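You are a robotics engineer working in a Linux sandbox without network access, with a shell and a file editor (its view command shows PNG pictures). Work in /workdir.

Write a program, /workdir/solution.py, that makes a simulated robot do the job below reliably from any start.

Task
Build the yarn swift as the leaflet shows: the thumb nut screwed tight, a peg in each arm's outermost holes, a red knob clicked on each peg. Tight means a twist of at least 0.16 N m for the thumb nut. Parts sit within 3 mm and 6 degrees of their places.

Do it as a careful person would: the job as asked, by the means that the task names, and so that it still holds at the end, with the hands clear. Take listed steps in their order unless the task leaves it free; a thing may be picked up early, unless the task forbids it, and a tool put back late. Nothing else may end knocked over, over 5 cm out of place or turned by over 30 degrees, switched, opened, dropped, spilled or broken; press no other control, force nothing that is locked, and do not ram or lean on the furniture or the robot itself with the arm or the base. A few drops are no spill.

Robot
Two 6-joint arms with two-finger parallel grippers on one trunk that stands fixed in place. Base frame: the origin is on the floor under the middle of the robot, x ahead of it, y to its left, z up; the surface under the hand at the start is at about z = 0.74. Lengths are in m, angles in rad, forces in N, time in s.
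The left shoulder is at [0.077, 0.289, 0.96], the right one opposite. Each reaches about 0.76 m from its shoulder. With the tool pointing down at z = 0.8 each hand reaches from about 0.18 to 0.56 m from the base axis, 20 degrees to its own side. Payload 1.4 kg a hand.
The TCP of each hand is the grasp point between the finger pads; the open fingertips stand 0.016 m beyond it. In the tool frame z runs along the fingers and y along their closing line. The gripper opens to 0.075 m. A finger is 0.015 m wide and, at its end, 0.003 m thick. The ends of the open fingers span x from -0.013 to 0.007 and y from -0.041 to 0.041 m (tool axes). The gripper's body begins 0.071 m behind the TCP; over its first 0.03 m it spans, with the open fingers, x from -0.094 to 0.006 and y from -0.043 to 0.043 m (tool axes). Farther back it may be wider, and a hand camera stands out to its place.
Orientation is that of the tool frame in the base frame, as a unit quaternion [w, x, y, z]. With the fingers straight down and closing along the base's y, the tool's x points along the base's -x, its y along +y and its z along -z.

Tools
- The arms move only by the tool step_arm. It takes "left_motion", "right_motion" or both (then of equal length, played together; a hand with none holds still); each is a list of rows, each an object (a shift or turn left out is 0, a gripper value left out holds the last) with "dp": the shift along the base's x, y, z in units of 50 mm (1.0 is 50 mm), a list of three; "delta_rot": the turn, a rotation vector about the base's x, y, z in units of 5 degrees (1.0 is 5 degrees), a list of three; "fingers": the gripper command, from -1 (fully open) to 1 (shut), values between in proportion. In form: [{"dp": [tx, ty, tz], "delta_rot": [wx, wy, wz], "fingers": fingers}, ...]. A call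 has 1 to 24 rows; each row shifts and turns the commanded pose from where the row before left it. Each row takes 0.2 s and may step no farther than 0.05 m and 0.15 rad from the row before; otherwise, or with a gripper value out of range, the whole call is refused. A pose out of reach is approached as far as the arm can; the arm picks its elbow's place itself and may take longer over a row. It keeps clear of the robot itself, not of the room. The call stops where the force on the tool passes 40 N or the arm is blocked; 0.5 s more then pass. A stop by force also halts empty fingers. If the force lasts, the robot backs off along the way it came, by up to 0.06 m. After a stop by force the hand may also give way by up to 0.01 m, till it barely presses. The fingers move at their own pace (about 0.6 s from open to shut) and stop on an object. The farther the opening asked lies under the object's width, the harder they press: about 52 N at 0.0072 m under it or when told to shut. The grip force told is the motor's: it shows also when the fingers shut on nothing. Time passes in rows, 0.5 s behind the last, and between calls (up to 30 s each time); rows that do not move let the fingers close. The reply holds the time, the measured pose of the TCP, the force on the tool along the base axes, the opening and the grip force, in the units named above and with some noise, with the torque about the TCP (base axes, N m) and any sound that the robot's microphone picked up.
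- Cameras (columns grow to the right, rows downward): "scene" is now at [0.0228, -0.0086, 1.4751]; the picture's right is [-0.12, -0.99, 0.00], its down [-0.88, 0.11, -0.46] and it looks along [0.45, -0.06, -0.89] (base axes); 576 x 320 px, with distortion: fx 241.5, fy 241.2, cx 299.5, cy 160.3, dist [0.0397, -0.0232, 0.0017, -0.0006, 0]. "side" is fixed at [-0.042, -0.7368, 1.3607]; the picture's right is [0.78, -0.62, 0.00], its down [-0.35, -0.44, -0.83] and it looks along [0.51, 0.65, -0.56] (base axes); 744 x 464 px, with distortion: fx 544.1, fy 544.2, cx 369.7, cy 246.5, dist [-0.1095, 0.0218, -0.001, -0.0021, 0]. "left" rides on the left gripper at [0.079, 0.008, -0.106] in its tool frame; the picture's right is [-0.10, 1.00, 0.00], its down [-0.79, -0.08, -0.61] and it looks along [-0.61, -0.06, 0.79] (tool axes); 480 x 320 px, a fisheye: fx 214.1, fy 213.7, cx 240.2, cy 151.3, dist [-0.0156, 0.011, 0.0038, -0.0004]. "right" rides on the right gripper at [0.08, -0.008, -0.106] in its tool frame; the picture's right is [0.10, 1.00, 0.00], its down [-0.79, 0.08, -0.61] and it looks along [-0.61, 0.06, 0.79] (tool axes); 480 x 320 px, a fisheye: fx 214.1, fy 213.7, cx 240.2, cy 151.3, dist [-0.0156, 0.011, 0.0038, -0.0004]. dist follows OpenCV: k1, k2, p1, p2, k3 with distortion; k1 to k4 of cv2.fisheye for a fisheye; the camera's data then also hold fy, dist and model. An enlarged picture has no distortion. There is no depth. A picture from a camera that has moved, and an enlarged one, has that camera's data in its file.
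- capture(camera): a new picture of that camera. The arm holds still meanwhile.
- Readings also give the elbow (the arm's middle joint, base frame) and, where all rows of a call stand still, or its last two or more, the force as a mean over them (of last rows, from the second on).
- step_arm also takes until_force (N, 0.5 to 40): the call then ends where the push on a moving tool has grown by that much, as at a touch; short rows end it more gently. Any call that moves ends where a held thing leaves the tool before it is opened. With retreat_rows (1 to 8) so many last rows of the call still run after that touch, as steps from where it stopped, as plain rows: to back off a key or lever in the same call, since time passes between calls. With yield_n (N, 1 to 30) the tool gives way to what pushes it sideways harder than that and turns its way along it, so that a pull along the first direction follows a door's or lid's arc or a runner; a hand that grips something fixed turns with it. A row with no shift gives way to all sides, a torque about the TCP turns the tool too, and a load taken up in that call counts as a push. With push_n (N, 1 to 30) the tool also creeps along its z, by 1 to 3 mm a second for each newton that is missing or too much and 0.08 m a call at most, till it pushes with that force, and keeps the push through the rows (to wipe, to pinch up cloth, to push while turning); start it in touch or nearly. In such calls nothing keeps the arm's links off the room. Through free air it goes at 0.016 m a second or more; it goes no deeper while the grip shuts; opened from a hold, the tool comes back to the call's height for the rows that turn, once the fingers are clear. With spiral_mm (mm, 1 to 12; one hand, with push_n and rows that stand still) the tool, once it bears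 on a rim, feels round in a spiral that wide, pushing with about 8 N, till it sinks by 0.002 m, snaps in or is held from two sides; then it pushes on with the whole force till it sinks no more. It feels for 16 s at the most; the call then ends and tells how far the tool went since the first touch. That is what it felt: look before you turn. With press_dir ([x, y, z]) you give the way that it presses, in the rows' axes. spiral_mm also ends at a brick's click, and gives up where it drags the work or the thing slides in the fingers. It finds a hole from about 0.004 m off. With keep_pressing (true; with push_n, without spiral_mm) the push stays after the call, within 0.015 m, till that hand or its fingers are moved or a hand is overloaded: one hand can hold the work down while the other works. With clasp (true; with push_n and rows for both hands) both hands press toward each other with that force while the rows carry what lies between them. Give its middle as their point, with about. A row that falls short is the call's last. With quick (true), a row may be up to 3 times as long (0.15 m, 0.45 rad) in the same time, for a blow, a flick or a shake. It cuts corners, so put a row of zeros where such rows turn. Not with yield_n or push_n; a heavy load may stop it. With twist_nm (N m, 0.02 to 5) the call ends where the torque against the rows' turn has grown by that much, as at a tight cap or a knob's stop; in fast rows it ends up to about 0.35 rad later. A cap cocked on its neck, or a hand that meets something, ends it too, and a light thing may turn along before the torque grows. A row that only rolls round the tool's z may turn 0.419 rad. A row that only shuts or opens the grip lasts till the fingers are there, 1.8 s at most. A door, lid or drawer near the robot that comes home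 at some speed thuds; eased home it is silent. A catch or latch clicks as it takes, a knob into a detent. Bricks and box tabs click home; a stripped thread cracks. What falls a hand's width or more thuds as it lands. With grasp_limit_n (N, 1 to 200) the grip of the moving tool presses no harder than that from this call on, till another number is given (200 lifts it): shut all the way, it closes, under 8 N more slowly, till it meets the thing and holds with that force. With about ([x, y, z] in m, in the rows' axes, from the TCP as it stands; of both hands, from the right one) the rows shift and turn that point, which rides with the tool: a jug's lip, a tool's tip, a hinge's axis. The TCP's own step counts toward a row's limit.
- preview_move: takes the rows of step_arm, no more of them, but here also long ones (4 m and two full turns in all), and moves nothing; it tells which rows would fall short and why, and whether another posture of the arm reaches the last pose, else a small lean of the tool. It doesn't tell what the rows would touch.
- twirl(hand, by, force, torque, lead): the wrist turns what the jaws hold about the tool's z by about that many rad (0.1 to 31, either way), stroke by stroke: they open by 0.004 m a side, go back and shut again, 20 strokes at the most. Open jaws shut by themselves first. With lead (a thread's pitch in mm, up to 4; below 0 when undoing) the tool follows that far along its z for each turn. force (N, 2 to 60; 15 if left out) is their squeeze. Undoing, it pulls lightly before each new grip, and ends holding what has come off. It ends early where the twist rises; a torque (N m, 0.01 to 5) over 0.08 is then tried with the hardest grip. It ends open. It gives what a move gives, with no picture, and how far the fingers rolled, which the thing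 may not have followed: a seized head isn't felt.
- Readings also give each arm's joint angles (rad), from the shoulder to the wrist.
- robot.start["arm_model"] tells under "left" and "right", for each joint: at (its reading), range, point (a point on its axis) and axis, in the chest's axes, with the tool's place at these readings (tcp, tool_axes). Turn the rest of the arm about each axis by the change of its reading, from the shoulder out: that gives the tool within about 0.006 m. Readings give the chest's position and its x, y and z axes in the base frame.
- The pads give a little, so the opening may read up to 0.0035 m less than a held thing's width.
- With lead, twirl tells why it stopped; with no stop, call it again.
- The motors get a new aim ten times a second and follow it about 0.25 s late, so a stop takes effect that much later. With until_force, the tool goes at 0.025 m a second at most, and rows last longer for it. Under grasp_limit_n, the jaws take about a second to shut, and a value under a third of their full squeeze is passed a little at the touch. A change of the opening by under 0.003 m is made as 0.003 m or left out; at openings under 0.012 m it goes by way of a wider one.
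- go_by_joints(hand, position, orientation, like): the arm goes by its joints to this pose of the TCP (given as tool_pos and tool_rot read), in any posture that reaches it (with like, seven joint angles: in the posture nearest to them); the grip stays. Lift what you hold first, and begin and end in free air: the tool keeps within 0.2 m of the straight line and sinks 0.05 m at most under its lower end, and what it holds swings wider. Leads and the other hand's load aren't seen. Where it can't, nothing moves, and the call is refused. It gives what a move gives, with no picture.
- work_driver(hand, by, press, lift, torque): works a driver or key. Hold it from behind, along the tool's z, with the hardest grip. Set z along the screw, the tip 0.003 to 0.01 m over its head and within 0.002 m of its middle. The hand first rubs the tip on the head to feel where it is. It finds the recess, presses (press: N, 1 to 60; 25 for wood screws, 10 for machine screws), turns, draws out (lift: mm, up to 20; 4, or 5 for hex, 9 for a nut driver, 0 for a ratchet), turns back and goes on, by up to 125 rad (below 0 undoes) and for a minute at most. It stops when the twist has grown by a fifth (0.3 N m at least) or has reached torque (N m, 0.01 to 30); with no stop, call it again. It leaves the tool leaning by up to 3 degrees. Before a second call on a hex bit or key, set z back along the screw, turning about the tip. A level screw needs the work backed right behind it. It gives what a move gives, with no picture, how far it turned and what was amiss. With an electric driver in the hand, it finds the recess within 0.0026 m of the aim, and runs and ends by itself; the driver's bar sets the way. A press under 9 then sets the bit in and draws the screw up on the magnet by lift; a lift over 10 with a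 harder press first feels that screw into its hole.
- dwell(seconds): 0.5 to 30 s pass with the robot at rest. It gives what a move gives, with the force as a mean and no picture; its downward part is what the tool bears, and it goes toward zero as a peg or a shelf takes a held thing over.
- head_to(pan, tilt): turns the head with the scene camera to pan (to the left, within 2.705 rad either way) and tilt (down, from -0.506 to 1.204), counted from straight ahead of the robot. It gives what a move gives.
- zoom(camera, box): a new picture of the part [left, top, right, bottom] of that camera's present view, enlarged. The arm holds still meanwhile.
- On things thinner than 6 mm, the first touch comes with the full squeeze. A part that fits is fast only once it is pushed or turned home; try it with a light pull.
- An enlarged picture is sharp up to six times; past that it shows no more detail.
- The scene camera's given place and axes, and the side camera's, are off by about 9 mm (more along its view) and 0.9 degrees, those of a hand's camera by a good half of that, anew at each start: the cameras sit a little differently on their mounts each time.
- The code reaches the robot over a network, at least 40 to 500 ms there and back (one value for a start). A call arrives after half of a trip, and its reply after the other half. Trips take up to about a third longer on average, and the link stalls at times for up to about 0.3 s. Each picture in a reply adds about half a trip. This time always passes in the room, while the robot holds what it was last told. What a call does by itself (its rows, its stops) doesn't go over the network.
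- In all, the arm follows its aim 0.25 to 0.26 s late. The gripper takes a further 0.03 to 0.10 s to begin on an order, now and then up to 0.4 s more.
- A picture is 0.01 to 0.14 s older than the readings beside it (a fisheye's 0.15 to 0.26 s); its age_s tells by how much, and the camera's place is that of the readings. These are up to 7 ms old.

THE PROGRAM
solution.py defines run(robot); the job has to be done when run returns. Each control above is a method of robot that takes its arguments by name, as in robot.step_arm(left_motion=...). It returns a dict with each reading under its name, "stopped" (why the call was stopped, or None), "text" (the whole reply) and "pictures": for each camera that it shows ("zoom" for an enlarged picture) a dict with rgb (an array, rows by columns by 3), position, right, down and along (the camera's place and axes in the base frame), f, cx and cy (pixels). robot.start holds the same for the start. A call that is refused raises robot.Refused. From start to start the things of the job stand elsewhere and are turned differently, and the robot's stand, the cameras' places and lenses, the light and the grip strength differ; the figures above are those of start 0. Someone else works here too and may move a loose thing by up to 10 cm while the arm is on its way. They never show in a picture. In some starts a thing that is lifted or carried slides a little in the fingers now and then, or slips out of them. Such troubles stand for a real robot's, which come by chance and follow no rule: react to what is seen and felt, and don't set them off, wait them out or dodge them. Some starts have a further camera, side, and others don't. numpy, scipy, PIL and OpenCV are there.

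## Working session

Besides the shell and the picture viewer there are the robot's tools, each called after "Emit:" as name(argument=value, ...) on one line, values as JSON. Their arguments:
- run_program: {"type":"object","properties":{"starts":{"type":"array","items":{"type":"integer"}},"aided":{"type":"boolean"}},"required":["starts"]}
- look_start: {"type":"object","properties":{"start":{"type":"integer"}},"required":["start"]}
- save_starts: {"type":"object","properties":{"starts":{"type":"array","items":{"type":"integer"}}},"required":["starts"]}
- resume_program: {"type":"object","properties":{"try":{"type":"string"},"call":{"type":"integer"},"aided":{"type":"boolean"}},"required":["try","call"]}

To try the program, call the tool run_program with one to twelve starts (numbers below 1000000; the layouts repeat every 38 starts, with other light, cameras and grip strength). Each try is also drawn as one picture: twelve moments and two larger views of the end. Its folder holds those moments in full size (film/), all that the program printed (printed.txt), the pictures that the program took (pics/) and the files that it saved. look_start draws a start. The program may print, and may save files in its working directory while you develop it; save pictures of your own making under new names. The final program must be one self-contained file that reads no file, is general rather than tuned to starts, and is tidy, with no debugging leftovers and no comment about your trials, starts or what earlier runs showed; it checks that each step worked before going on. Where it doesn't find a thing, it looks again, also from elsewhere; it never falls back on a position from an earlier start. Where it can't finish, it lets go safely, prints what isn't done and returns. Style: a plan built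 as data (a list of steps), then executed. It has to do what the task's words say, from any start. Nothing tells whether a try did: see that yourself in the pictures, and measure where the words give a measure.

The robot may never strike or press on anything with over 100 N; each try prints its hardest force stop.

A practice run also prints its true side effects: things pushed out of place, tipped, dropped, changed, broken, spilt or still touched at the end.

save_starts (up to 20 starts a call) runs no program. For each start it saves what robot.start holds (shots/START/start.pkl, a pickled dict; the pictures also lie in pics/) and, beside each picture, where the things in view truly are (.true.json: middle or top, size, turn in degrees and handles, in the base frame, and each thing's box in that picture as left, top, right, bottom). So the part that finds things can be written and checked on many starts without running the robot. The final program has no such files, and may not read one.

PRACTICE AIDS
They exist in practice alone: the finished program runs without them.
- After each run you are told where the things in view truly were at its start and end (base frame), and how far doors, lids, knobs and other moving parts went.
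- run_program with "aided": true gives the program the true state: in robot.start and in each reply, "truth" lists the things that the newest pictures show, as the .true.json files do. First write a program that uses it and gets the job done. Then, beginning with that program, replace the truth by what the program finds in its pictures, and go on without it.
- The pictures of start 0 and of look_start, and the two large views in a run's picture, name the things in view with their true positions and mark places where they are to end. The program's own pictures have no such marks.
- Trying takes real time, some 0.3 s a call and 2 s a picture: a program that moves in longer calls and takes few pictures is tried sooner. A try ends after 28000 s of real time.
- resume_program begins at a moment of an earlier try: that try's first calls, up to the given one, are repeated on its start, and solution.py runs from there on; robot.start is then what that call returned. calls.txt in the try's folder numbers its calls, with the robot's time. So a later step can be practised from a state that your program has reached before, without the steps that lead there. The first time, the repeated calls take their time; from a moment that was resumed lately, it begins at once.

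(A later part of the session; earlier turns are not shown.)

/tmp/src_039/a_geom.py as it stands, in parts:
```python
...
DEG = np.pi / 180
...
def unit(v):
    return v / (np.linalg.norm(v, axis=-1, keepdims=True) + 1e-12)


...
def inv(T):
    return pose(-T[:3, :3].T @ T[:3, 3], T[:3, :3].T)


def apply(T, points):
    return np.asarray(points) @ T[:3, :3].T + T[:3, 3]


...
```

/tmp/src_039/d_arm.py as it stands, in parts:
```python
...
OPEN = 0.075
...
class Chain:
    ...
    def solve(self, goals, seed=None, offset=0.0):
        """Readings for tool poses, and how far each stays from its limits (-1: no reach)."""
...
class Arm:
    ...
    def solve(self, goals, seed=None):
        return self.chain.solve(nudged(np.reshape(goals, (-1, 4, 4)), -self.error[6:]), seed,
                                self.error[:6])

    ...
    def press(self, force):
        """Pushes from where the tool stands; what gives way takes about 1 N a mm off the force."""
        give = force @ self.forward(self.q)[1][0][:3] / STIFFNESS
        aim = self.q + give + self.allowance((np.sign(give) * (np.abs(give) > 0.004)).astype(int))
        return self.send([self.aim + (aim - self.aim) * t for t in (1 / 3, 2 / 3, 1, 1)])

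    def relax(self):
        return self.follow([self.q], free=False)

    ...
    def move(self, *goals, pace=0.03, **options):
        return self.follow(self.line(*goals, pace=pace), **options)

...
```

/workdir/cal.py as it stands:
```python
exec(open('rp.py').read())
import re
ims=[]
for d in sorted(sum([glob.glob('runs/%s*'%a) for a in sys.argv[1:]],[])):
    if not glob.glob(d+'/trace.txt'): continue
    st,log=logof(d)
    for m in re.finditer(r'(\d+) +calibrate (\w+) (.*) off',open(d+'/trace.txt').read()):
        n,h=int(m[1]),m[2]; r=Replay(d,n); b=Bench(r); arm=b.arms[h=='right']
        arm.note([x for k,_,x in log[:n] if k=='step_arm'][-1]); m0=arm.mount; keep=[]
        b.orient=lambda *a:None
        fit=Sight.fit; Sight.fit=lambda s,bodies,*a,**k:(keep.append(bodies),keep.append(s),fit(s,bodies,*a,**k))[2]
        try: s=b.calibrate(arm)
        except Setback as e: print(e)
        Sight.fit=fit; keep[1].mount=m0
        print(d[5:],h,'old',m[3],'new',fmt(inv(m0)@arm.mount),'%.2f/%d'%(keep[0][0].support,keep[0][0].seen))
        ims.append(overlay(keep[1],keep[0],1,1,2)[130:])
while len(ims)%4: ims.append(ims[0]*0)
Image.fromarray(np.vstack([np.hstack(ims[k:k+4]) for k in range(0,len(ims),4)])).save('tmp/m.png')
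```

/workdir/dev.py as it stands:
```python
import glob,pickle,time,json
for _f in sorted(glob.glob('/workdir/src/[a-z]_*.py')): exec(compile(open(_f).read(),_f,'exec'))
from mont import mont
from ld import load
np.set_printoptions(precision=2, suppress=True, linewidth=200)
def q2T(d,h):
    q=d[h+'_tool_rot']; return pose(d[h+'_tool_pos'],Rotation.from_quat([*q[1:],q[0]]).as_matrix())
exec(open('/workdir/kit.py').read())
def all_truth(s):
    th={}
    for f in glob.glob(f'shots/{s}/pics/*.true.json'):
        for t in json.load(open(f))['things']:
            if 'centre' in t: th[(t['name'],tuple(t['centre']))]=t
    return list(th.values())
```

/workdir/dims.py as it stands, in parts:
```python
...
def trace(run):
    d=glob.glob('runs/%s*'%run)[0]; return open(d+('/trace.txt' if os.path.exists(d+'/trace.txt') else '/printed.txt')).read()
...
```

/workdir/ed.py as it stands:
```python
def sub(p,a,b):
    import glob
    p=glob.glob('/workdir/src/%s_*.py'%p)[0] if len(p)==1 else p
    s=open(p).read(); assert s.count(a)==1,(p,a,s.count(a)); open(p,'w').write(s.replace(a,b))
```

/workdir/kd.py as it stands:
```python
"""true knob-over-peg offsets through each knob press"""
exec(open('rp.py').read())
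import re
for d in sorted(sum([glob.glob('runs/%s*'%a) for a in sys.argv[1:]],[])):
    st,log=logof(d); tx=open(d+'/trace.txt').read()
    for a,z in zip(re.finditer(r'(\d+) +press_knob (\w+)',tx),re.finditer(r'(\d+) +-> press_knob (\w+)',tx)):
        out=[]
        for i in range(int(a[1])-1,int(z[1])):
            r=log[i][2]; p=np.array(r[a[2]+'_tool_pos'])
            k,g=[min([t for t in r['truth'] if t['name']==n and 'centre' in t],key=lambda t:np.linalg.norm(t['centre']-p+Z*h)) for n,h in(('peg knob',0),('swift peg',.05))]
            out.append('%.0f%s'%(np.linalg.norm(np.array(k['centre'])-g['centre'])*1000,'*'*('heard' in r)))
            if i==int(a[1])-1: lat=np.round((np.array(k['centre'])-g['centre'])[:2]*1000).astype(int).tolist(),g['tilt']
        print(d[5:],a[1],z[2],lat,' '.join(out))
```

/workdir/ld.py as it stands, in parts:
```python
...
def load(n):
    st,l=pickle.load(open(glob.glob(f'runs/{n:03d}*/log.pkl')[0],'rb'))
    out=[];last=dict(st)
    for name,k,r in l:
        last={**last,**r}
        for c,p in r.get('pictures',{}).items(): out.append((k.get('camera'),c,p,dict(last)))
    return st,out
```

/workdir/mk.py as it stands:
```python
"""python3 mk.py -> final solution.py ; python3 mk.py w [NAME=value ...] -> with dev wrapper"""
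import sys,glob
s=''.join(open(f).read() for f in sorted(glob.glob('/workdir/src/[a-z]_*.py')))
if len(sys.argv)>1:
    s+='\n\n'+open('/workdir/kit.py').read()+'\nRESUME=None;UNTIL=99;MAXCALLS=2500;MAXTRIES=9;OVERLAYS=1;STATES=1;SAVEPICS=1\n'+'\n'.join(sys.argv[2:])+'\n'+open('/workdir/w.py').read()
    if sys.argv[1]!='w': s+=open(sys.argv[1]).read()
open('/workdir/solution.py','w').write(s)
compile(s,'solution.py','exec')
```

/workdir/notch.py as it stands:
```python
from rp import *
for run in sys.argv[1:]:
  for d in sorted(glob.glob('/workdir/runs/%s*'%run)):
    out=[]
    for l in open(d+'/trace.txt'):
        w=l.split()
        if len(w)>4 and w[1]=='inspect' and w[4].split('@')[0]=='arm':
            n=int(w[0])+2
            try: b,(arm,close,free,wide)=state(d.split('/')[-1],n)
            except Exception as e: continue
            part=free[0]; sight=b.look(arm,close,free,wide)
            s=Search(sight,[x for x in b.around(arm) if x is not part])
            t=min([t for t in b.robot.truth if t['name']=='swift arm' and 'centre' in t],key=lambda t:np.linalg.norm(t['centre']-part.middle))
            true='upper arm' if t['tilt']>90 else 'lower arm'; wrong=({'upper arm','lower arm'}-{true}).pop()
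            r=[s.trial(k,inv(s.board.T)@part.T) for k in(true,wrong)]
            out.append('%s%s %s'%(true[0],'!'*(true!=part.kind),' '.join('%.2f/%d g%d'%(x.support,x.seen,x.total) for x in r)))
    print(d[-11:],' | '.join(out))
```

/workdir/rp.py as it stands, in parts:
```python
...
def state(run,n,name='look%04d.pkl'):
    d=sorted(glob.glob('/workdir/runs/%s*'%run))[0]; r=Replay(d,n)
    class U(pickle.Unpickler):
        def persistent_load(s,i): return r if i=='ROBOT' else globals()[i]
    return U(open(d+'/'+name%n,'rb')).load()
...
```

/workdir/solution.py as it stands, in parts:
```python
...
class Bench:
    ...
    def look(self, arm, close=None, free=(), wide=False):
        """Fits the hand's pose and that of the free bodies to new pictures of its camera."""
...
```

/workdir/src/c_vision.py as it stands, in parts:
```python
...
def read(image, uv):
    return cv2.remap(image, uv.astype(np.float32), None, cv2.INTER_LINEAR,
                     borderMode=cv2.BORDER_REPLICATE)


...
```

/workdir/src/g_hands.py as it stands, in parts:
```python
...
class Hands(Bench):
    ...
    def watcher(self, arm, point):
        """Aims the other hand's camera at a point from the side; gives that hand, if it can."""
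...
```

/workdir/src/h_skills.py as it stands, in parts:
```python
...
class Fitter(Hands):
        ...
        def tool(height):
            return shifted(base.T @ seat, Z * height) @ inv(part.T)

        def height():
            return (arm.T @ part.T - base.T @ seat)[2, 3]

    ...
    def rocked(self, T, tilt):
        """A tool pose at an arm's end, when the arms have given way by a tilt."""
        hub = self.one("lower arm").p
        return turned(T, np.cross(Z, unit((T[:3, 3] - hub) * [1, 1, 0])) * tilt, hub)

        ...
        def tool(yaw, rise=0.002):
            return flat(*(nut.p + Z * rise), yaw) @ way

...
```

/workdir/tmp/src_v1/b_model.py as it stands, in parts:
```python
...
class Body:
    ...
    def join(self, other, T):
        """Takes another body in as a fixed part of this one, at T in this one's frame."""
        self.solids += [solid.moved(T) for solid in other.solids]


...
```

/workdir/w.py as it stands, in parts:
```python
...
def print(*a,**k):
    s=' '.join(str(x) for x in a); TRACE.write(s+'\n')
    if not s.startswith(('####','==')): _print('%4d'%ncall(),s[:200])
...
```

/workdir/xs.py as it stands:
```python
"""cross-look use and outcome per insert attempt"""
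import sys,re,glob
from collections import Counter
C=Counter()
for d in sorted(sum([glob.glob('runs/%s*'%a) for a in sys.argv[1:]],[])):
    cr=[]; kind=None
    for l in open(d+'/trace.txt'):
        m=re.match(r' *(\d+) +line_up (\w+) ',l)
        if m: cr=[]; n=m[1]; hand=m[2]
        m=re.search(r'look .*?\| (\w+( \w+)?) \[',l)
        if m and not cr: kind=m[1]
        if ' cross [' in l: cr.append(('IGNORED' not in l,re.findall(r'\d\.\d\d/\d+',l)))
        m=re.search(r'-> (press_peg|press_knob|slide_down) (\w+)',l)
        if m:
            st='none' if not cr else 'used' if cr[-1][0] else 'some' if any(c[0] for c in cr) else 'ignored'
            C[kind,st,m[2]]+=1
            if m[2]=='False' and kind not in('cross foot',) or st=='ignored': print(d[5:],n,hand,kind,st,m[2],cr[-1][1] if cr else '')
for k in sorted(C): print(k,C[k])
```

```bash
cd /workdir && python3 - <<'EOF'
from ed import sub
sub('h','''            arm.press(force * way)
            if "snap" in arm.heard or "click" in arm.heard:
                arm.relax()
                arm.move(self.rocked(tool(0), DEG), pace=0.008, free=False)
                return True
            if height() < -0.035:
                break
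''','''            before = arm.T
            arm.press(force * way)
            if "snap" in arm.heard or "click" in arm.heard:
                arm.relax()
                arm.move(self.rocked(tool(0), DEG), pace=0.008, free=False)
                return True
            if height() < -0.035 or force > 12 and np.linalg.norm((arm.T - before)[:2, 3]) > 0.004:
                break                                     # it skids off the pin
''')
EOF
cat > wt.py <<'EOF'
"""replays the choice of the watcher for each first line-up look"""
from rp import *
import re
C=Counter()
for d in sorted(sum([glob.glob('/workdir/runs/%s*'%a) for a in sys.argv[1:]],[])):
    L=open(d+'/trace.txt').read().split('\n'); out=[]
    for i,l in enumerate(L):
        if ' watcher ' not in l: continue
        j=next(j for j in range(i,len(L)) if ' line_up ' in L[j]); m=re.match(r' *(\d+) +look',L[j+1])
        if not m: continue
        b,(arm,close,free,wide)=state(d.split('/')[-1],int(m[1])); got=[]
        b.travel=lambda a,T,g:got.append(T); b.look=lambda *a:None
        o=b.watcher(arm,close); k=arm.load.kind
        if o is None: C[k,'none']+=1; out.append(k+' none'); continue
        T=got[0]; o.q=o.solve(T)[0][0]; o.opening=OPEN
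        P=apply(inv(o.T@o.mount),close); ray=unit(close-(o.T@o.mount)[:3,3])
        C[k,'ok']+=1
        out.append('%s p%d %d'%(k[0],np.degrees(np.arccos(-T[2,2])),np.degrees(np.arccos(abs(ray@unit(close-(arm.T@arm.mount)[:3,3]))))))
    print(d[-11:],', '.join(out))
print(C)
EOF
time python3 wt.py 036 039
```

```text
036_start39 s p35 86, w p50 80, n p19 87, p p19 80, p p19 67, p p19 67, p p19 65, k p35 80, k p35 88, k p35 89, k p35 89
036_start44 s p50 88, washer none, n p50 87, n p19 85
036_start51 s p50 89, washer none, n p50 81, p p19 75, p p19 88, p p50 76, p p19 85, k p35 83, k p35 68, k p35 69, k p35 73
036_start56 s p35 89, w p50 78, n p35 88, p p19 66, p p19 84, p p19 83, p p50 85, k p35 79, k p35 74, k p35 75, k p35 77, k p20 59
039_start10 
039_start11 s p35 87, washer none, n p19 85, p p19 82, p p19 62, p p19 65, p p19 84
039_start12 spacer none, washer none, nut none, p p19 79, p p19 59, p p19 88, p p19 58, k p35 83, k p35 85, k p50 52, k p35 67
/039_start2 s p50 87, washer none, n p19 77, p p20 78, p p20 88, p p19 55, p p19 88, k p35 88, k p35 67, k p35 69, k p50 68
/039_start3 spacer none, w p35 88, washer none, n p35 84, p p19 67, p p19 55, p p19 61, p p50 46, k p35 87, k p50 86, k p19 61, k p35 85
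/039_start4 s p35 88, washer none, n p19 82, p p35 86, p p19 59, p p19 64, p p35 65, p p35 77, p p50 77, p p35 44, k p35 85, k p50 82, k p35 84, k p35 82
/039_start5 spacer none, washer none, n p19 89, p p19 69, p p19 83, p p19 70, p p19 68, k p35 82, k p35 74, k p35 80, k p35 75, knob none
/039_start9 s p19 86, w p50 79
Counter({('peg', 'ok'): 39, ('knob', 'ok'): 33, ('nut', 'ok'): 10, ('spacer', 'ok'): 8, ('washer', 'none'): 8, ('washer', 'ok'): 4, ('spacer', 'none'): 3, ('nut', 'none'): 1, ('knob', 'none'): 1})
real	0m6.615s
user	0m5.621s
sys	0m0.831s
```

```bash
cd /workdir
python3 mk.py w MAXTRIES=3 && python3 -c "import ast;ast.parse(open('solution.py').read())"
```

```text
(no output)
```

Emit:
run_program(starts=[14,16,17,19,10,5,9,44], aided=true)

```text
start 14: the program ran to its end; ended at 1050 s after 703 calls; force stops 0; side effects: none; picture: runs/040_start14/film.png
truly, at the start (base frame, m): cross foot middle [0.505, 0.195, 0.758], turned -88.0 degrees; swift spacer middle [0.272, 0.162, 0.762], turned -103.0 degrees; thrust washer middle [0.425, 0.11, 0.76], turned -90.0 degrees; swift arm middle [0.575, 0.135, 0.758], turned -90.0 degrees; swift arm middle [0.575, -0.295, 0.758], turned -90.0 degrees; swift peg middle [0.49, -0.313, 0.796], turned -90.0 degrees; swift peg middle [0.49, -0.358, 0.796], turned -90.0 degrees; swift peg middle [0.49, -0.403, 0.796], turned -90.0 degrees; swift peg middle [0.49, -0.448, 0.796], turned -90.0 degrees; thumb nut middle [0.408, 0.217, 0.758], turned -139.0 degrees; peg knob middle [0.446, -0.348, 0.759], turned -169.0 degrees; peg knob middle [0.313, -0.353, 0.759], turned -160.0 degrees; peg knob middle [0.33, -0.229, 0.759], turned 88.0 degrees; peg knob middle [0.276, -0.407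, 0.755], turned -119.0 degrees; red jumper middle [0.483, -0.749, 0.767], its own corners (two of the hem, then the upper outer ends) [[0.492, -0.656, 0.745], [0.535, -0.861, 0.742], [0.472, -0.77, 0.741], [0.46, -0.757, 0.741]], the middle of its top edge [0.555, -0.774, 0.742], 15% lying open
truly, at the end (base frame, m): cross foot middle [0.4, -0.075, 0.758], turned -165.0 degrees; swift spacer middle [0.4, -0.074, 0.784], turned 166.0 degrees; thrust washer middle [0.4, -0.074, 0.804], turned -104.0 degrees; swift arm middle [0.4, -0.075, 0.816], turned 106.0 degrees; swift arm middle [0.4, -0.075, 0.816], turned -166.0 degrees; swift peg middle [0.356, 0.079, 0.854], turned 93.0 degrees; swift peg middle [0.444, -0.229, 0.854], turned 151.0 degrees; swift peg middle [0.554, -0.035, 0.855], turned 160.0 degrees; swift peg middle [0.245, -0.115, 0.853], turned 138.0 degrees; thumb nut middle [0.4, -0.075, 0.836], turned -164.0 degrees; peg knob middle [0.554, -0.035, 0.902], turned 41.0 degrees; peg knob middle [0.356, 0.079, 0.901], turned 69.0 degrees; peg knob middle [0.444, -0.229, 0.901], turned -123.0 degrees; peg knob middle [0.244, -0.115, 0.9], turned -2.0 degrees; swift foot middle [0.4, -0.075, 0.794], turned 104.0 degrees; swift project board middle [0.445, -0.08, 0.753], turned -90.0 degrees
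 174 the lower arm did not go in; once more
 187 the lower arm did not go in; once more
 703 The yarn swift is built.
 703 total calls 703 real 1795s cpu 113 {'head_to': 0, 'step_arm': 1442, 'capture': 79, 'zoom': 108}

start 16: the program ran to its end; ended at 1333 s after 856 calls; force stops 1, the hardest at 40 N; side effects: sw peg on the floor; sw top on the floor; picture: runs/040_start16/film.png
truly, at the start (base frame, m): cross foot middle [0.555, 0.195, 0.758], turned -88.0 degrees; swift spacer middle [0.36, 0.094, 0.766], turned 129.0 degrees; thrust washer middle [0.475, 0.11, 0.76], turned -90.0 degrees; swift arm middle [0.625, 0.135, 0.758], turned -90.0 degrees; swift arm middle [0.625, -0.295, 0.758], turned -90.0 degrees; swift peg middle [0.54, -0.312, 0.796], turned -90.0 degrees; swift peg middle [0.54, -0.357, 0.796], turned -90.0 degrees; swift peg middle [0.54, -0.402, 0.796], turned -90.0 degrees; swift peg middle [0.54, -0.447, 0.796], turned -90.0 degrees; thumb nut middle [0.351, 0.021, 0.758], turned 1.0 degrees; peg knob middle [0.352, -0.074, 0.759], turned 43.0 degrees; peg knob middle [0.495, -0.379, 0.759], turned -131.0 degrees; peg knob middle [0.365, -0.47, 0.759], turned 28.0 degrees; peg knob middle [0.545, -0.5, 0.755], turned -18.0 degrees; red jumper middle [0.533, -0.749, 0.767], its own corners (two of the hem, then the upper outer ends) [[0.542, -0.656, 0.745], [0.586, -0.861, 0.742], [0.523, -0.77, 0.741], [0.511, -0.757, 0.741]], the middle of its top edge [0.605, -0.773, 0.742], 15% lying open
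truly, at the end (base frame, m): cross foot middle [0.448, -0.124, 0.758], turned -46.0 degrees; swift spacer middle [0.448, -0.125, 0.784], turned 116.0 degrees; thrust washer middle [0.448, -0.125, 0.804], turned -109.0 degrees; swift arm middle [0.447, -0.125, 0.816], turned 134.0 degrees; swift arm middle [0.447, -0.125, 0.816], turned -134.0 degrees; swift peg middle [0.335, -0.24, 0.853], turned 57.0 degrees; swift peg middle [0.559, -0.01, 0.855], turned 33.0 degrees; swift peg middle [0.559, -0.24, 0.854], turned 32.0 degrees; swift peg middle [0.043, -0.534, 0.009], turned -61.0 degrees; thumb nut middle [0.448, -0.125, 0.836], turned -6.0 degrees; peg knob middle [0.352, -0.074, 0.759], turned 43.0 degrees; peg knob middle [0.335, -0.24, 0.9], turned 31.0 degrees; peg knob middle [0.559, -0.24, 0.901], turned 178.0 degrees; peg knob middle [0.005, -0.561, 0.012], turned -74.0 degrees; swift foot middle [0.448, -0.125, 0.794], turned 44.0 degrees; swift project board middle [0.495, -0.08, 0.753], turned -90.0 degrees
 170 the lower arm did not go in; once more
 181 the lower arm did not go in; once more
 637 click knob 3 onto a peg: the knob is not where it was
 695 the knob did not go in; once more
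 719 the knob did not go in; once more
 742 the knob did not go in; once more
 782 the knob did not go in; once more
 783 click knob 3 onto a peg: the knob does not go in
 791 push peg 4 into an outermost hole: the right hand did not arrive
 805 push peg 4 into an outermost hole: the knob is not where it was
 852 push peg 4 into an outermost hole: no hand can take the peg
 856 Not done: push peg 4 into an outermost hole; click knob 1 onto a peg; click knob 2 onto a peg; click knob 3 onto a peg; click knob 4 onto a peg; turn the arms into line with the feet; take the hands a
 856 total calls 856 real 2316s cpu 149 {'head_to': 0, 'step_arm': 1866, 'capture': 104, 'zoom': 151}

start 17: the program ran to its end; ended at 1173 s after 680 calls; force stops 0; side effects: none; picture: runs/040_start17/film.png
truly, at the start (base frame, m): cross foot middle [0.555, 0.295, 0.758], turned -88.0 degrees; swift spacer middle [0.322, 0.107, 0.763], turned -40.0 degrees; thrust washer middle [0.475, 0.21, 0.76], turned -90.0 degrees; swift arm middle [0.625, 0.235, 0.758], turned -90.0 degrees; swift arm middle [0.625, -0.195, 0.758], turned -90.0 degrees; swift peg middle [0.54, -0.212, 0.796], turned -90.0 degrees; swift peg middle [0.54, -0.257, 0.796], turned -90.0 degrees; swift peg middle [0.54, -0.302, 0.796], turned -90.0 degrees; swift peg middle [0.54, -0.347, 0.796], turned -90.0 degrees; thumb nut middle [0.362, 0.291, 0.758], turned 37.0 degrees; peg knob middle [0.411, -0.229, 0.759], turned 25.0 degrees; peg knob middle [0.343, -0.35, 0.759], turned 63.0 degrees; peg knob middle [0.325, -0.246, 0.755], turned -141.0 degrees; peg knob middle [0.544, -0.11, 0.759], turned 124.0 degrees; swift foot middle [0.485, 0.02, 0.794], turned -45.0 degrees; swift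 project board middle [0.495, 0.02, 0.753], turned -90.0 degrees
truly, at the end (base frame, m): cross foot middle [0.452, 0.054, 0.758], turned 44.0 degrees; swift spacer middle [0.452, 0.054, 0.784], turned -23.0 degrees; thrust washer middle [0.452, 0.054, 0.804], turned -112.0 degrees; swift arm middle [0.452, 0.053, 0.816], turned -44.0 degrees; swift arm middle [0.452, 0.053, 0.816], turned -132.0 degrees; swift peg middle [0.337, 0.164, 0.854], turned -45.0 degrees; swift peg middle [0.568, -0.057, 0.854], turned -58.0 degrees; swift peg middle [0.344, -0.065, 0.853], turned -43.0 degrees; swift peg middle [0.56, 0.172, 0.855], turned -121.0 degrees; thumb nut middle [0.452, 0.054, 0.836], turned 10.0 degrees; peg knob middle [0.337, 0.164, 0.901], turned -36.0 degrees; peg knob middle [0.344, -0.065, 0.9], turned 123.0 degrees; peg knob middle [0.568, -0.057, 0.901], turned -90.0 degrees; peg knob middle [0.56, 0.172, 0.902], turned 63.0 degrees; red jumper middle [0.533, -0.649, 0.767], its own corners (two of the hem, then the upper outer ends) [[0.542, -0.556, 0.745], [0.586, -0.761, 0.742], [0.523, -0.67, 0.741], [0.511, -0.657, 0.741]], the middle of its top edge [0.605, -0.673, 0.742], 15% lying open
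truly, parts that move: second right window handle turns from 0 (shut) to 90 (open) degrees: 0 at the start, 0 to 0 on the way, 0 at the end
 543 the knob did not go in; once more
 680 The yarn swift is built.
 680 total calls 680 real 2051s cpu 109 {'head_to': 0, 'step_arm': 1664, 'capture': 99, 'zoom': 129}

start 19: the program ran to its end; ended at 1457 s after 797 calls; force stops 0; side effects: none; picture: runs/040_start19/film.png
truly, at the start (base frame, m): cross foot middle [0.405, 0.195, 0.758], turned -88.0 degrees; swift spacer middle [0.204, 0.217, 0.766], turned -108.0 degrees; thrust washer middle [0.325, 0.11, 0.76], turned -90.0 degrees; swift arm middle [0.497, 0.155, 0.758], turned -91.0 degrees; swift arm middle [0.475, -0.295, 0.758], turned -90.0 degrees; swift peg middle [0.39, -0.313, 0.796], turned -90.0 degrees; swift peg middle [0.39, -0.358, 0.796], turned -90.0 degrees; swift peg middle [0.39, -0.403, 0.796], turned -90.0 degrees; swift peg middle [0.39, -0.448, 0.796], turned -90.0 degrees; thumb nut middle [0.198, 0.036, 0.758], turned -103.0 degrees; peg knob middle [0.427, -0.468, 0.759], turned 136.0 degrees; peg knob middle [0.232, -0.262, 0.759], turned 58.0 degrees; peg knob middle [0.293, -0.329, 0.759], turned -37.0 degrees; peg knob middle [0.174, -0.404, 0.754], turned -58.0 degrees; swift foot middle [0.335, -0.08, 0.794], turned -45.0 degrees; swift project board middle [0.345, -0.08, 0.753], turned -90.0 degrees
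truly, at the end (base frame, m): cross foot middle [0.363, -0.043, 0.758], turned -140.0 degrees; swift spacer middle [0.364, -0.043, 0.784], turned 95.0 degrees; thrust washer middle [0.364, -0.043, 0.804], turned -130.0 degrees; swift arm middle [0.363, -0.043, 0.816], turned -133.0 degrees; swift arm middle [0.363, -0.043, 0.816], turned 138.0 degrees; swift peg middle [0.243, 0.063, 0.853], turned 119.0 degrees; swift peg middle [0.483, -0.15, 0.855], turned -73.0 degrees; swift peg middle [0.472, 0.074, 0.854], turned -58.0 degrees; swift peg middle [0.253, -0.16, 0.854], turned -113.0 degrees; thumb nut middle [0.364, -0.043, 0.836], turned -165.0 degrees; peg knob middle [0.483, -0.149, 0.902], turned 93.0 degrees; peg knob middle [0.243, 0.063, 0.9], turned 4.0 degrees; peg knob middle [0.472, 0.074, 0.901], turned -156.0 degrees; peg knob middle [0.173, -0.404, 0.754], turned -59.0 degrees; swift project board middle [0.345, -0.08, 0.753], turned -90.0 degrees; swift foot middle [0.364, -0.043, 0.794], turned -51.0 degrees
 403 push peg 1 into an outermost hole: the left hand did not arrive
 703 click knob 4 onto a peg: no hand can take the knob
 754 click knob 4 onto a peg: the knob is not where it was
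 794 click knob 4 onto a peg: no hand can take the knob
 797 Not done: click knob 4 onto a peg; turn the arms into line with the feet; take the hands away and check the swift
 797 total calls 797 real 2251s cpu 169 {'head_to': 0, 'step_arm': 1749, 'capture': 126, 'zoom': 155}

start 10: the program ran to its end; ended at 1297 s after 868 calls; force stops 0; side effects: none; picture: runs/040_start10/film.png
truly, at the start (base frame, m): cross foot middle [0.555, 0.245, 0.758], turned -88.0 degrees; swift spacer middle [0.489, 0.309, 0.766], turned -143.0 degrees; thrust washer middle [0.475, 0.16, 0.76], turned -90.0 degrees; swift arm middle [0.625, 0.185, 0.758], turned -90.0 degrees; swift arm middle [0.625, -0.245, 0.758], turned -90.0 degrees; swift peg middle [0.54, -0.263, 0.796], turned -90.0 degrees; swift peg middle [0.54, -0.308, 0.796], turned -90.0 degrees; swift peg middle [0.54, -0.353, 0.796], turned -90.0 degrees; swift peg middle [0.54, -0.398, 0.796], turned -90.0 degrees; thumb nut middle [0.317, -0.058, 0.749], turned -9.0 degrees; peg knob middle [0.382, -0.25, 0.759], turned 128.0 degrees; peg knob middle [0.344, -0.366, 0.759], turned -171.0 degrees; peg knob middle [0.346, -0.428, 0.759], turned 24.0 degrees; peg knob middle [0.43, -0.395, 0.759], turned 77.0 degrees; swift foot middle [0.485, -0.03, 0.794], turned -45.0 degrees; swift project board middle [0.495, -0.03, 0.753], turned -90.0 degrees
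truly, at the end (base frame, m): cross foot middle [0.439, -0.018, 0.758], turned -121.0 degrees; swift spacer middle [0.44, -0.018, 0.784], turned 158.0 degrees; thrust washer middle [0.44, -0.018, 0.804], turned -112.0 degrees; swift arm middle [0.44, -0.018, 0.816], turned 148.0 degrees; swift arm middle [0.44, -0.018, 0.816], turned 56.0 degrees; swift peg middle [0.529, 0.115, 0.855], turned 110.0 degrees; swift peg middle [0.575, -0.104, 0.854], turned 148.0 degrees; swift peg middle [0.351, -0.151, 0.853], turned 53.0 degrees; swift peg middle [0.305, 0.068, 0.854], turned 114.0 degrees; thumb nut middle [0.44, -0.018, 0.836], turned -44.0 degrees; peg knob middle [0.35, -0.152, 0.9], turned -106.0 degrees; peg knob middle [0.528, 0.114, 0.902], turned 164.0 degrees; peg knob middle [0.305, 0.068, 0.901], turned 103.0 degrees; peg knob middle [0.575, -0.104, 0.901], turned -158.0 degrees
truly, parts that move: second right window handle turns from 0 (shut) to 90 (open) degrees: 0 at the start, 0 to 0 on the way, 0 at the end
 155 the lower arm did not go in; once more
 173 the lower arm did not go in; once more
 189 the lower arm did not go in; once more
 203 the lower arm did not go in; once more
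 204 put the arm with its notch up on the bolt: the lower arm does not go in
 230 the lower arm did not go in; once more
 247 the lower arm did not go in; once more
 272 the lower arm did not go in; once more
 289 the lower arm did not go in; once more
 290 put the arm with its notch up on the bolt: the lower arm does not go in
 868 The yarn swift is built.
 868 total calls 868 real 2142s cpu 144 {'head_to': 0, 'step_arm': 1699, 'capture': 111, 'zoom': 137}

start 5: the program ran to its end; ended at 997 s after 648 calls; force stops 0; side effects: none; picture: runs/040_start5/film.png
truly, at the start (base frame, m): cross foot middle [0.505, 0.145, 0.758], turned -88.0 degrees; swift spacer middle [0.338, 0.114, 0.766], turned -73.0 degrees; thrust washer middle [0.425, 0.06, 0.76], turned -90.0 degrees; swift arm middle [0.575, 0.085, 0.758], turned -90.0 degrees; swift arm middle [0.575, -0.345, 0.758], turned -90.0 degrees; swift peg middle [0.49, -0.363, 0.796], turned -90.0 degrees; swift peg middle [0.49, -0.408, 0.796], turned -90.0 degrees; swift peg middle [0.49, -0.453, 0.796], turned -90.0 degrees; swift peg middle [0.49, -0.498, 0.796], turned -90.0 degrees; thumb nut middle [0.33, 0.017, 0.758], turned 65.0 degrees; peg knob middle [0.418, -0.49, 0.759], turned -171.0 degrees; peg knob middle [0.318, -0.533, 0.759], turned 53.0 degrees; peg knob middle [0.314, -0.341, 0.759], turned 150.0 degrees; peg knob middle [0.272, -0.47, 0.75], turned -116.0 degrees; red jumper middle [0.483, -0.799, 0.767], its own corners (two of the hem, then the upper outer ends) [[0.492, -0.706, 0.745], [0.535, -0.911, 0.742], [0.472, -0.82, 0.741], [0.46, -0.807, 0.741]], the middle of its top edge [0.555, -0.824, 0.742], 15% lying open
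truly, at the end (base frame, m): cross foot middle [0.407, -0.105, 0.758], turned -76.0 degrees; swift spacer middle [0.408, -0.105, 0.784], turned -104.0 degrees; thrust washer middle [0.408, -0.105, 0.804], turned -107.0 degrees; swift arm middle [0.407, -0.105, 0.816], turned -167.0 degrees; swift arm middle [0.407, -0.105, 0.816], turned -76.0 degrees; swift peg middle [0.368, 0.05, 0.854], turned 90.0 degrees; swift peg middle [0.447, -0.26, 0.854], turned 151.0 degrees; swift peg middle [0.563, -0.068, 0.854], turned 11.0 degrees; swift peg middle [0.251, -0.142, 0.854], turned 148.0 degrees; thumb nut middle [0.408, -0.105, 0.836], turned 68.0 degrees; peg knob middle [0.251, -0.142, 0.901], turned -5.0 degrees; peg knob middle [0.447, -0.26, 0.901], turned -133.0 degrees; peg knob middle [0.368, 0.05, 0.901], turned 124.0 degrees; peg knob middle [0.563, -0.068, 0.901], turned -30.0 degrees; swift foot middle [0.408, -0.105, 0.794], turned 13.0 degrees; swift project board middle [0.445, -0.13, 0.753], turned -90.0 degrees
 648 The yarn swift is built.
 648 total calls 648 real 1689s cpu 102 {'head_to': 0, 'step_arm': 1359, 'capture': 82, 'zoom': 91}

start 9: the program ran to its end; ended at 1098 s after 710 calls; force stops 0; side effects: none; picture: runs/040_start9/film.png
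truly, at the start (base frame, m): cross foot middle [0.455, 0.245, 0.758], turned -88.0 degrees; swift spacer middle [0.386, 0.279, 0.766], turned -124.0 degrees; thrust washer middle [0.375, 0.16, 0.76], turned -90.0 degrees; swift arm middle [0.525, 0.185, 0.758], turned -90.0 degrees; swift arm middle [0.525, -0.245, 0.758], turned -90.0 degrees; swift peg middle [0.44, -0.262, 0.796], turned -90.0 degrees; swift peg middle [0.44, -0.307, 0.796], turned -90.0 degrees; swift peg middle [0.44, -0.352, 0.796], turned -90.0 degrees; swift peg middle [0.44, -0.397, 0.796], turned -90.0 degrees; thumb nut middle [0.319, 0.32, 0.758], turned 168.0 degrees; peg knob middle [0.343, -0.46, 0.75], turned -122.0 degrees; peg knob middle [0.347, -0.183, 0.759], turned -158.0 degrees; peg knob middle [0.243, -0.024, 0.759], turned -143.0 degrees; peg knob middle [0.282, -0.264, 0.759], turned -17.0 degrees; swift foot middle [0.385, -0.03, 0.794], turned -45.0 degrees; swift project board middle [0.395, -0.03, 0.753], turned -90.0 degrees
truly, at the end (base frame, m): cross foot middle [0.385, -0.027, 0.758], turned 39.0 degrees; swift spacer middle [0.385, -0.028, 0.784], turned -175.0 degrees; thrust washer middle [0.385, -0.028, 0.804], turned -85.0 degrees; swift arm middle [0.385, -0.028, 0.816], turned 128.0 degrees; swift arm middle [0.385, -0.028, 0.816], turned -142.0 degrees; swift peg middle [0.483, -0.155, 0.854], turned 158.0 degrees; swift peg middle [0.511, 0.07, 0.855], turned 139.0 degrees; swift peg middle [0.258, -0.126, 0.853], turned -169.0 degrees; swift peg middle [0.287, 0.098, 0.854], turned 127.0 degrees; thumb nut middle [0.385, -0.027, 0.836], turned 169.0 degrees; peg knob middle [0.483, -0.155, 0.901], turned -165.0 degrees; peg knob middle [0.511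, 0.07, 0.902], turned 38.0 degrees; peg knob middle [0.258, -0.127, 0.9], turned -13.0 degrees; peg knob middle [0.287, 0.098, 0.901], turned -58.0 degrees; swift foot middle [0.385, -0.027, 0.794], turned -52.0 degrees; swift project board middle [0.395, -0.03, 0.753], turned -90.0 degrees
 139 put the arm with its notch up on the bolt: the two arms were taken for each other
 710 The yarn swift is built.
 710 total calls 710 real 1835s cpu 109 {'head_to': 0, 'step_arm': 1481, 'capture': 84, 'zoom': 109}

start 44: the program ran to its end; ended at 1263 s after 702 calls; force stops 0; side effects: none; picture: runs/040_start44/film.png
truly, at the start (base frame, m): cross foot middle [0.505, 0.295, 0.758], turned -88.0 degrees; swift spacer middle [0.273, 0.149, 0.763], turned -121.0 degrees; thrust washer middle [0.425, 0.21, 0.76], turned -90.0 degrees; swift arm middle [0.575, 0.235, 0.758], turned -90.0 degrees; swift arm middle [0.575, -0.195, 0.758], turned -90.0 degrees; swift peg middle [0.49, -0.213, 0.796], turned -90.0 degrees; swift peg middle [0.49, -0.258, 0.796], turned -90.0 degrees; swift peg middle [0.49, -0.303, 0.796], turned -90.0 degrees; swift peg middle [0.49, -0.348, 0.796], turned -90.0 degrees; thumb nut middle [0.263, 0.308, 0.754], turned 91.0 degrees; peg knob middle [0.288, -0.37, 0.759], turned 97.0 degrees; peg knob middle [0.428, -0.203, 0.759], turned -29.0 degrees; peg knob middle [0.358, -0.345, 0.759], turned 177.0 degrees; peg knob middle [0.296, -0.031, 0.759], turned -19.0 degrees; swift foot middle [0.435, 0.02, 0.794], turned -45.0 degrees; swift project board middle [0.445, 0.02, 0.753], turned -90.0 degrees
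truly, at the end (base frame, m): cross foot middle [0.411, 0.048, 0.758], turned 5.0 degrees; swift spacer middle [0.411, 0.048, 0.784], turned -102.0 degrees; thrust washer middle [0.412, 0.048, 0.804], turned -102.0 degrees; swift arm middle [0.411, 0.048, 0.816], turned -87.0 degrees; swift arm middle [0.411, 0.048, 0.816], turned 4.0 degrees; swift peg middle [0.419, -0.112, 0.854], turned 172.0 degrees; swift peg middle [0.403, 0.208, 0.854], turned 107.0 degrees; swift peg middle [0.571, 0.059, 0.855], turned 152.0 degrees; swift peg middle [0.251, 0.036, 0.853], turned -162.0 degrees; thumb nut middle [0.411, 0.048, 0.836], turned -52.0 degrees; peg knob middle [0.419, -0.112, 0.901], turned -111.0 degrees; peg knob middle [0.403, 0.208, 0.901], turned -77.0 degrees; peg knob middle [0.251, 0.036, 0.9], turned 109.0 degrees; peg knob middle [0.57, 0.059, 0.902], turned -45.0 degrees; red jumper middle [0.483, -0.649, 0.767], its own corners (two of the hem, then the upper outer ends) [[0.492, -0.556, 0.745], [0.535, -0.761, 0.742], [0.472, -0.67, 0.741], [0.46, -0.657, 0.741]], the middle of its top edge [0.555, -0.674, 0.742], 15% lying open; swift foot middle [0.411, 0.048, 0.794], turned -86.0 degrees
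 702 The yarn swift is built.
 702 total calls 702 real 2097s cpu 114 {'head_to': 0, 'step_arm': 1705, 'capture': 107, 'zoom': 121}
```

```bash
cd /workdir && wc -l src/*.py && ls runs | tail -12
```

```text
   135 src/a_geom.py
   258 src/b_model.py
   270 src/c_vision.py
   263 src/d_arm.py
   178 src/e_find.py
   247 src/f_bench.py
   320 src/g_hands.py
   336 src/h_skills.py
   219 src/i_plan.py
  2226 total
039_start3
039_start4
039_start5
039_start9
040_start10
040_start14
040_start16
040_start17
040_start19
040_start44
040_start5
040_start9
```

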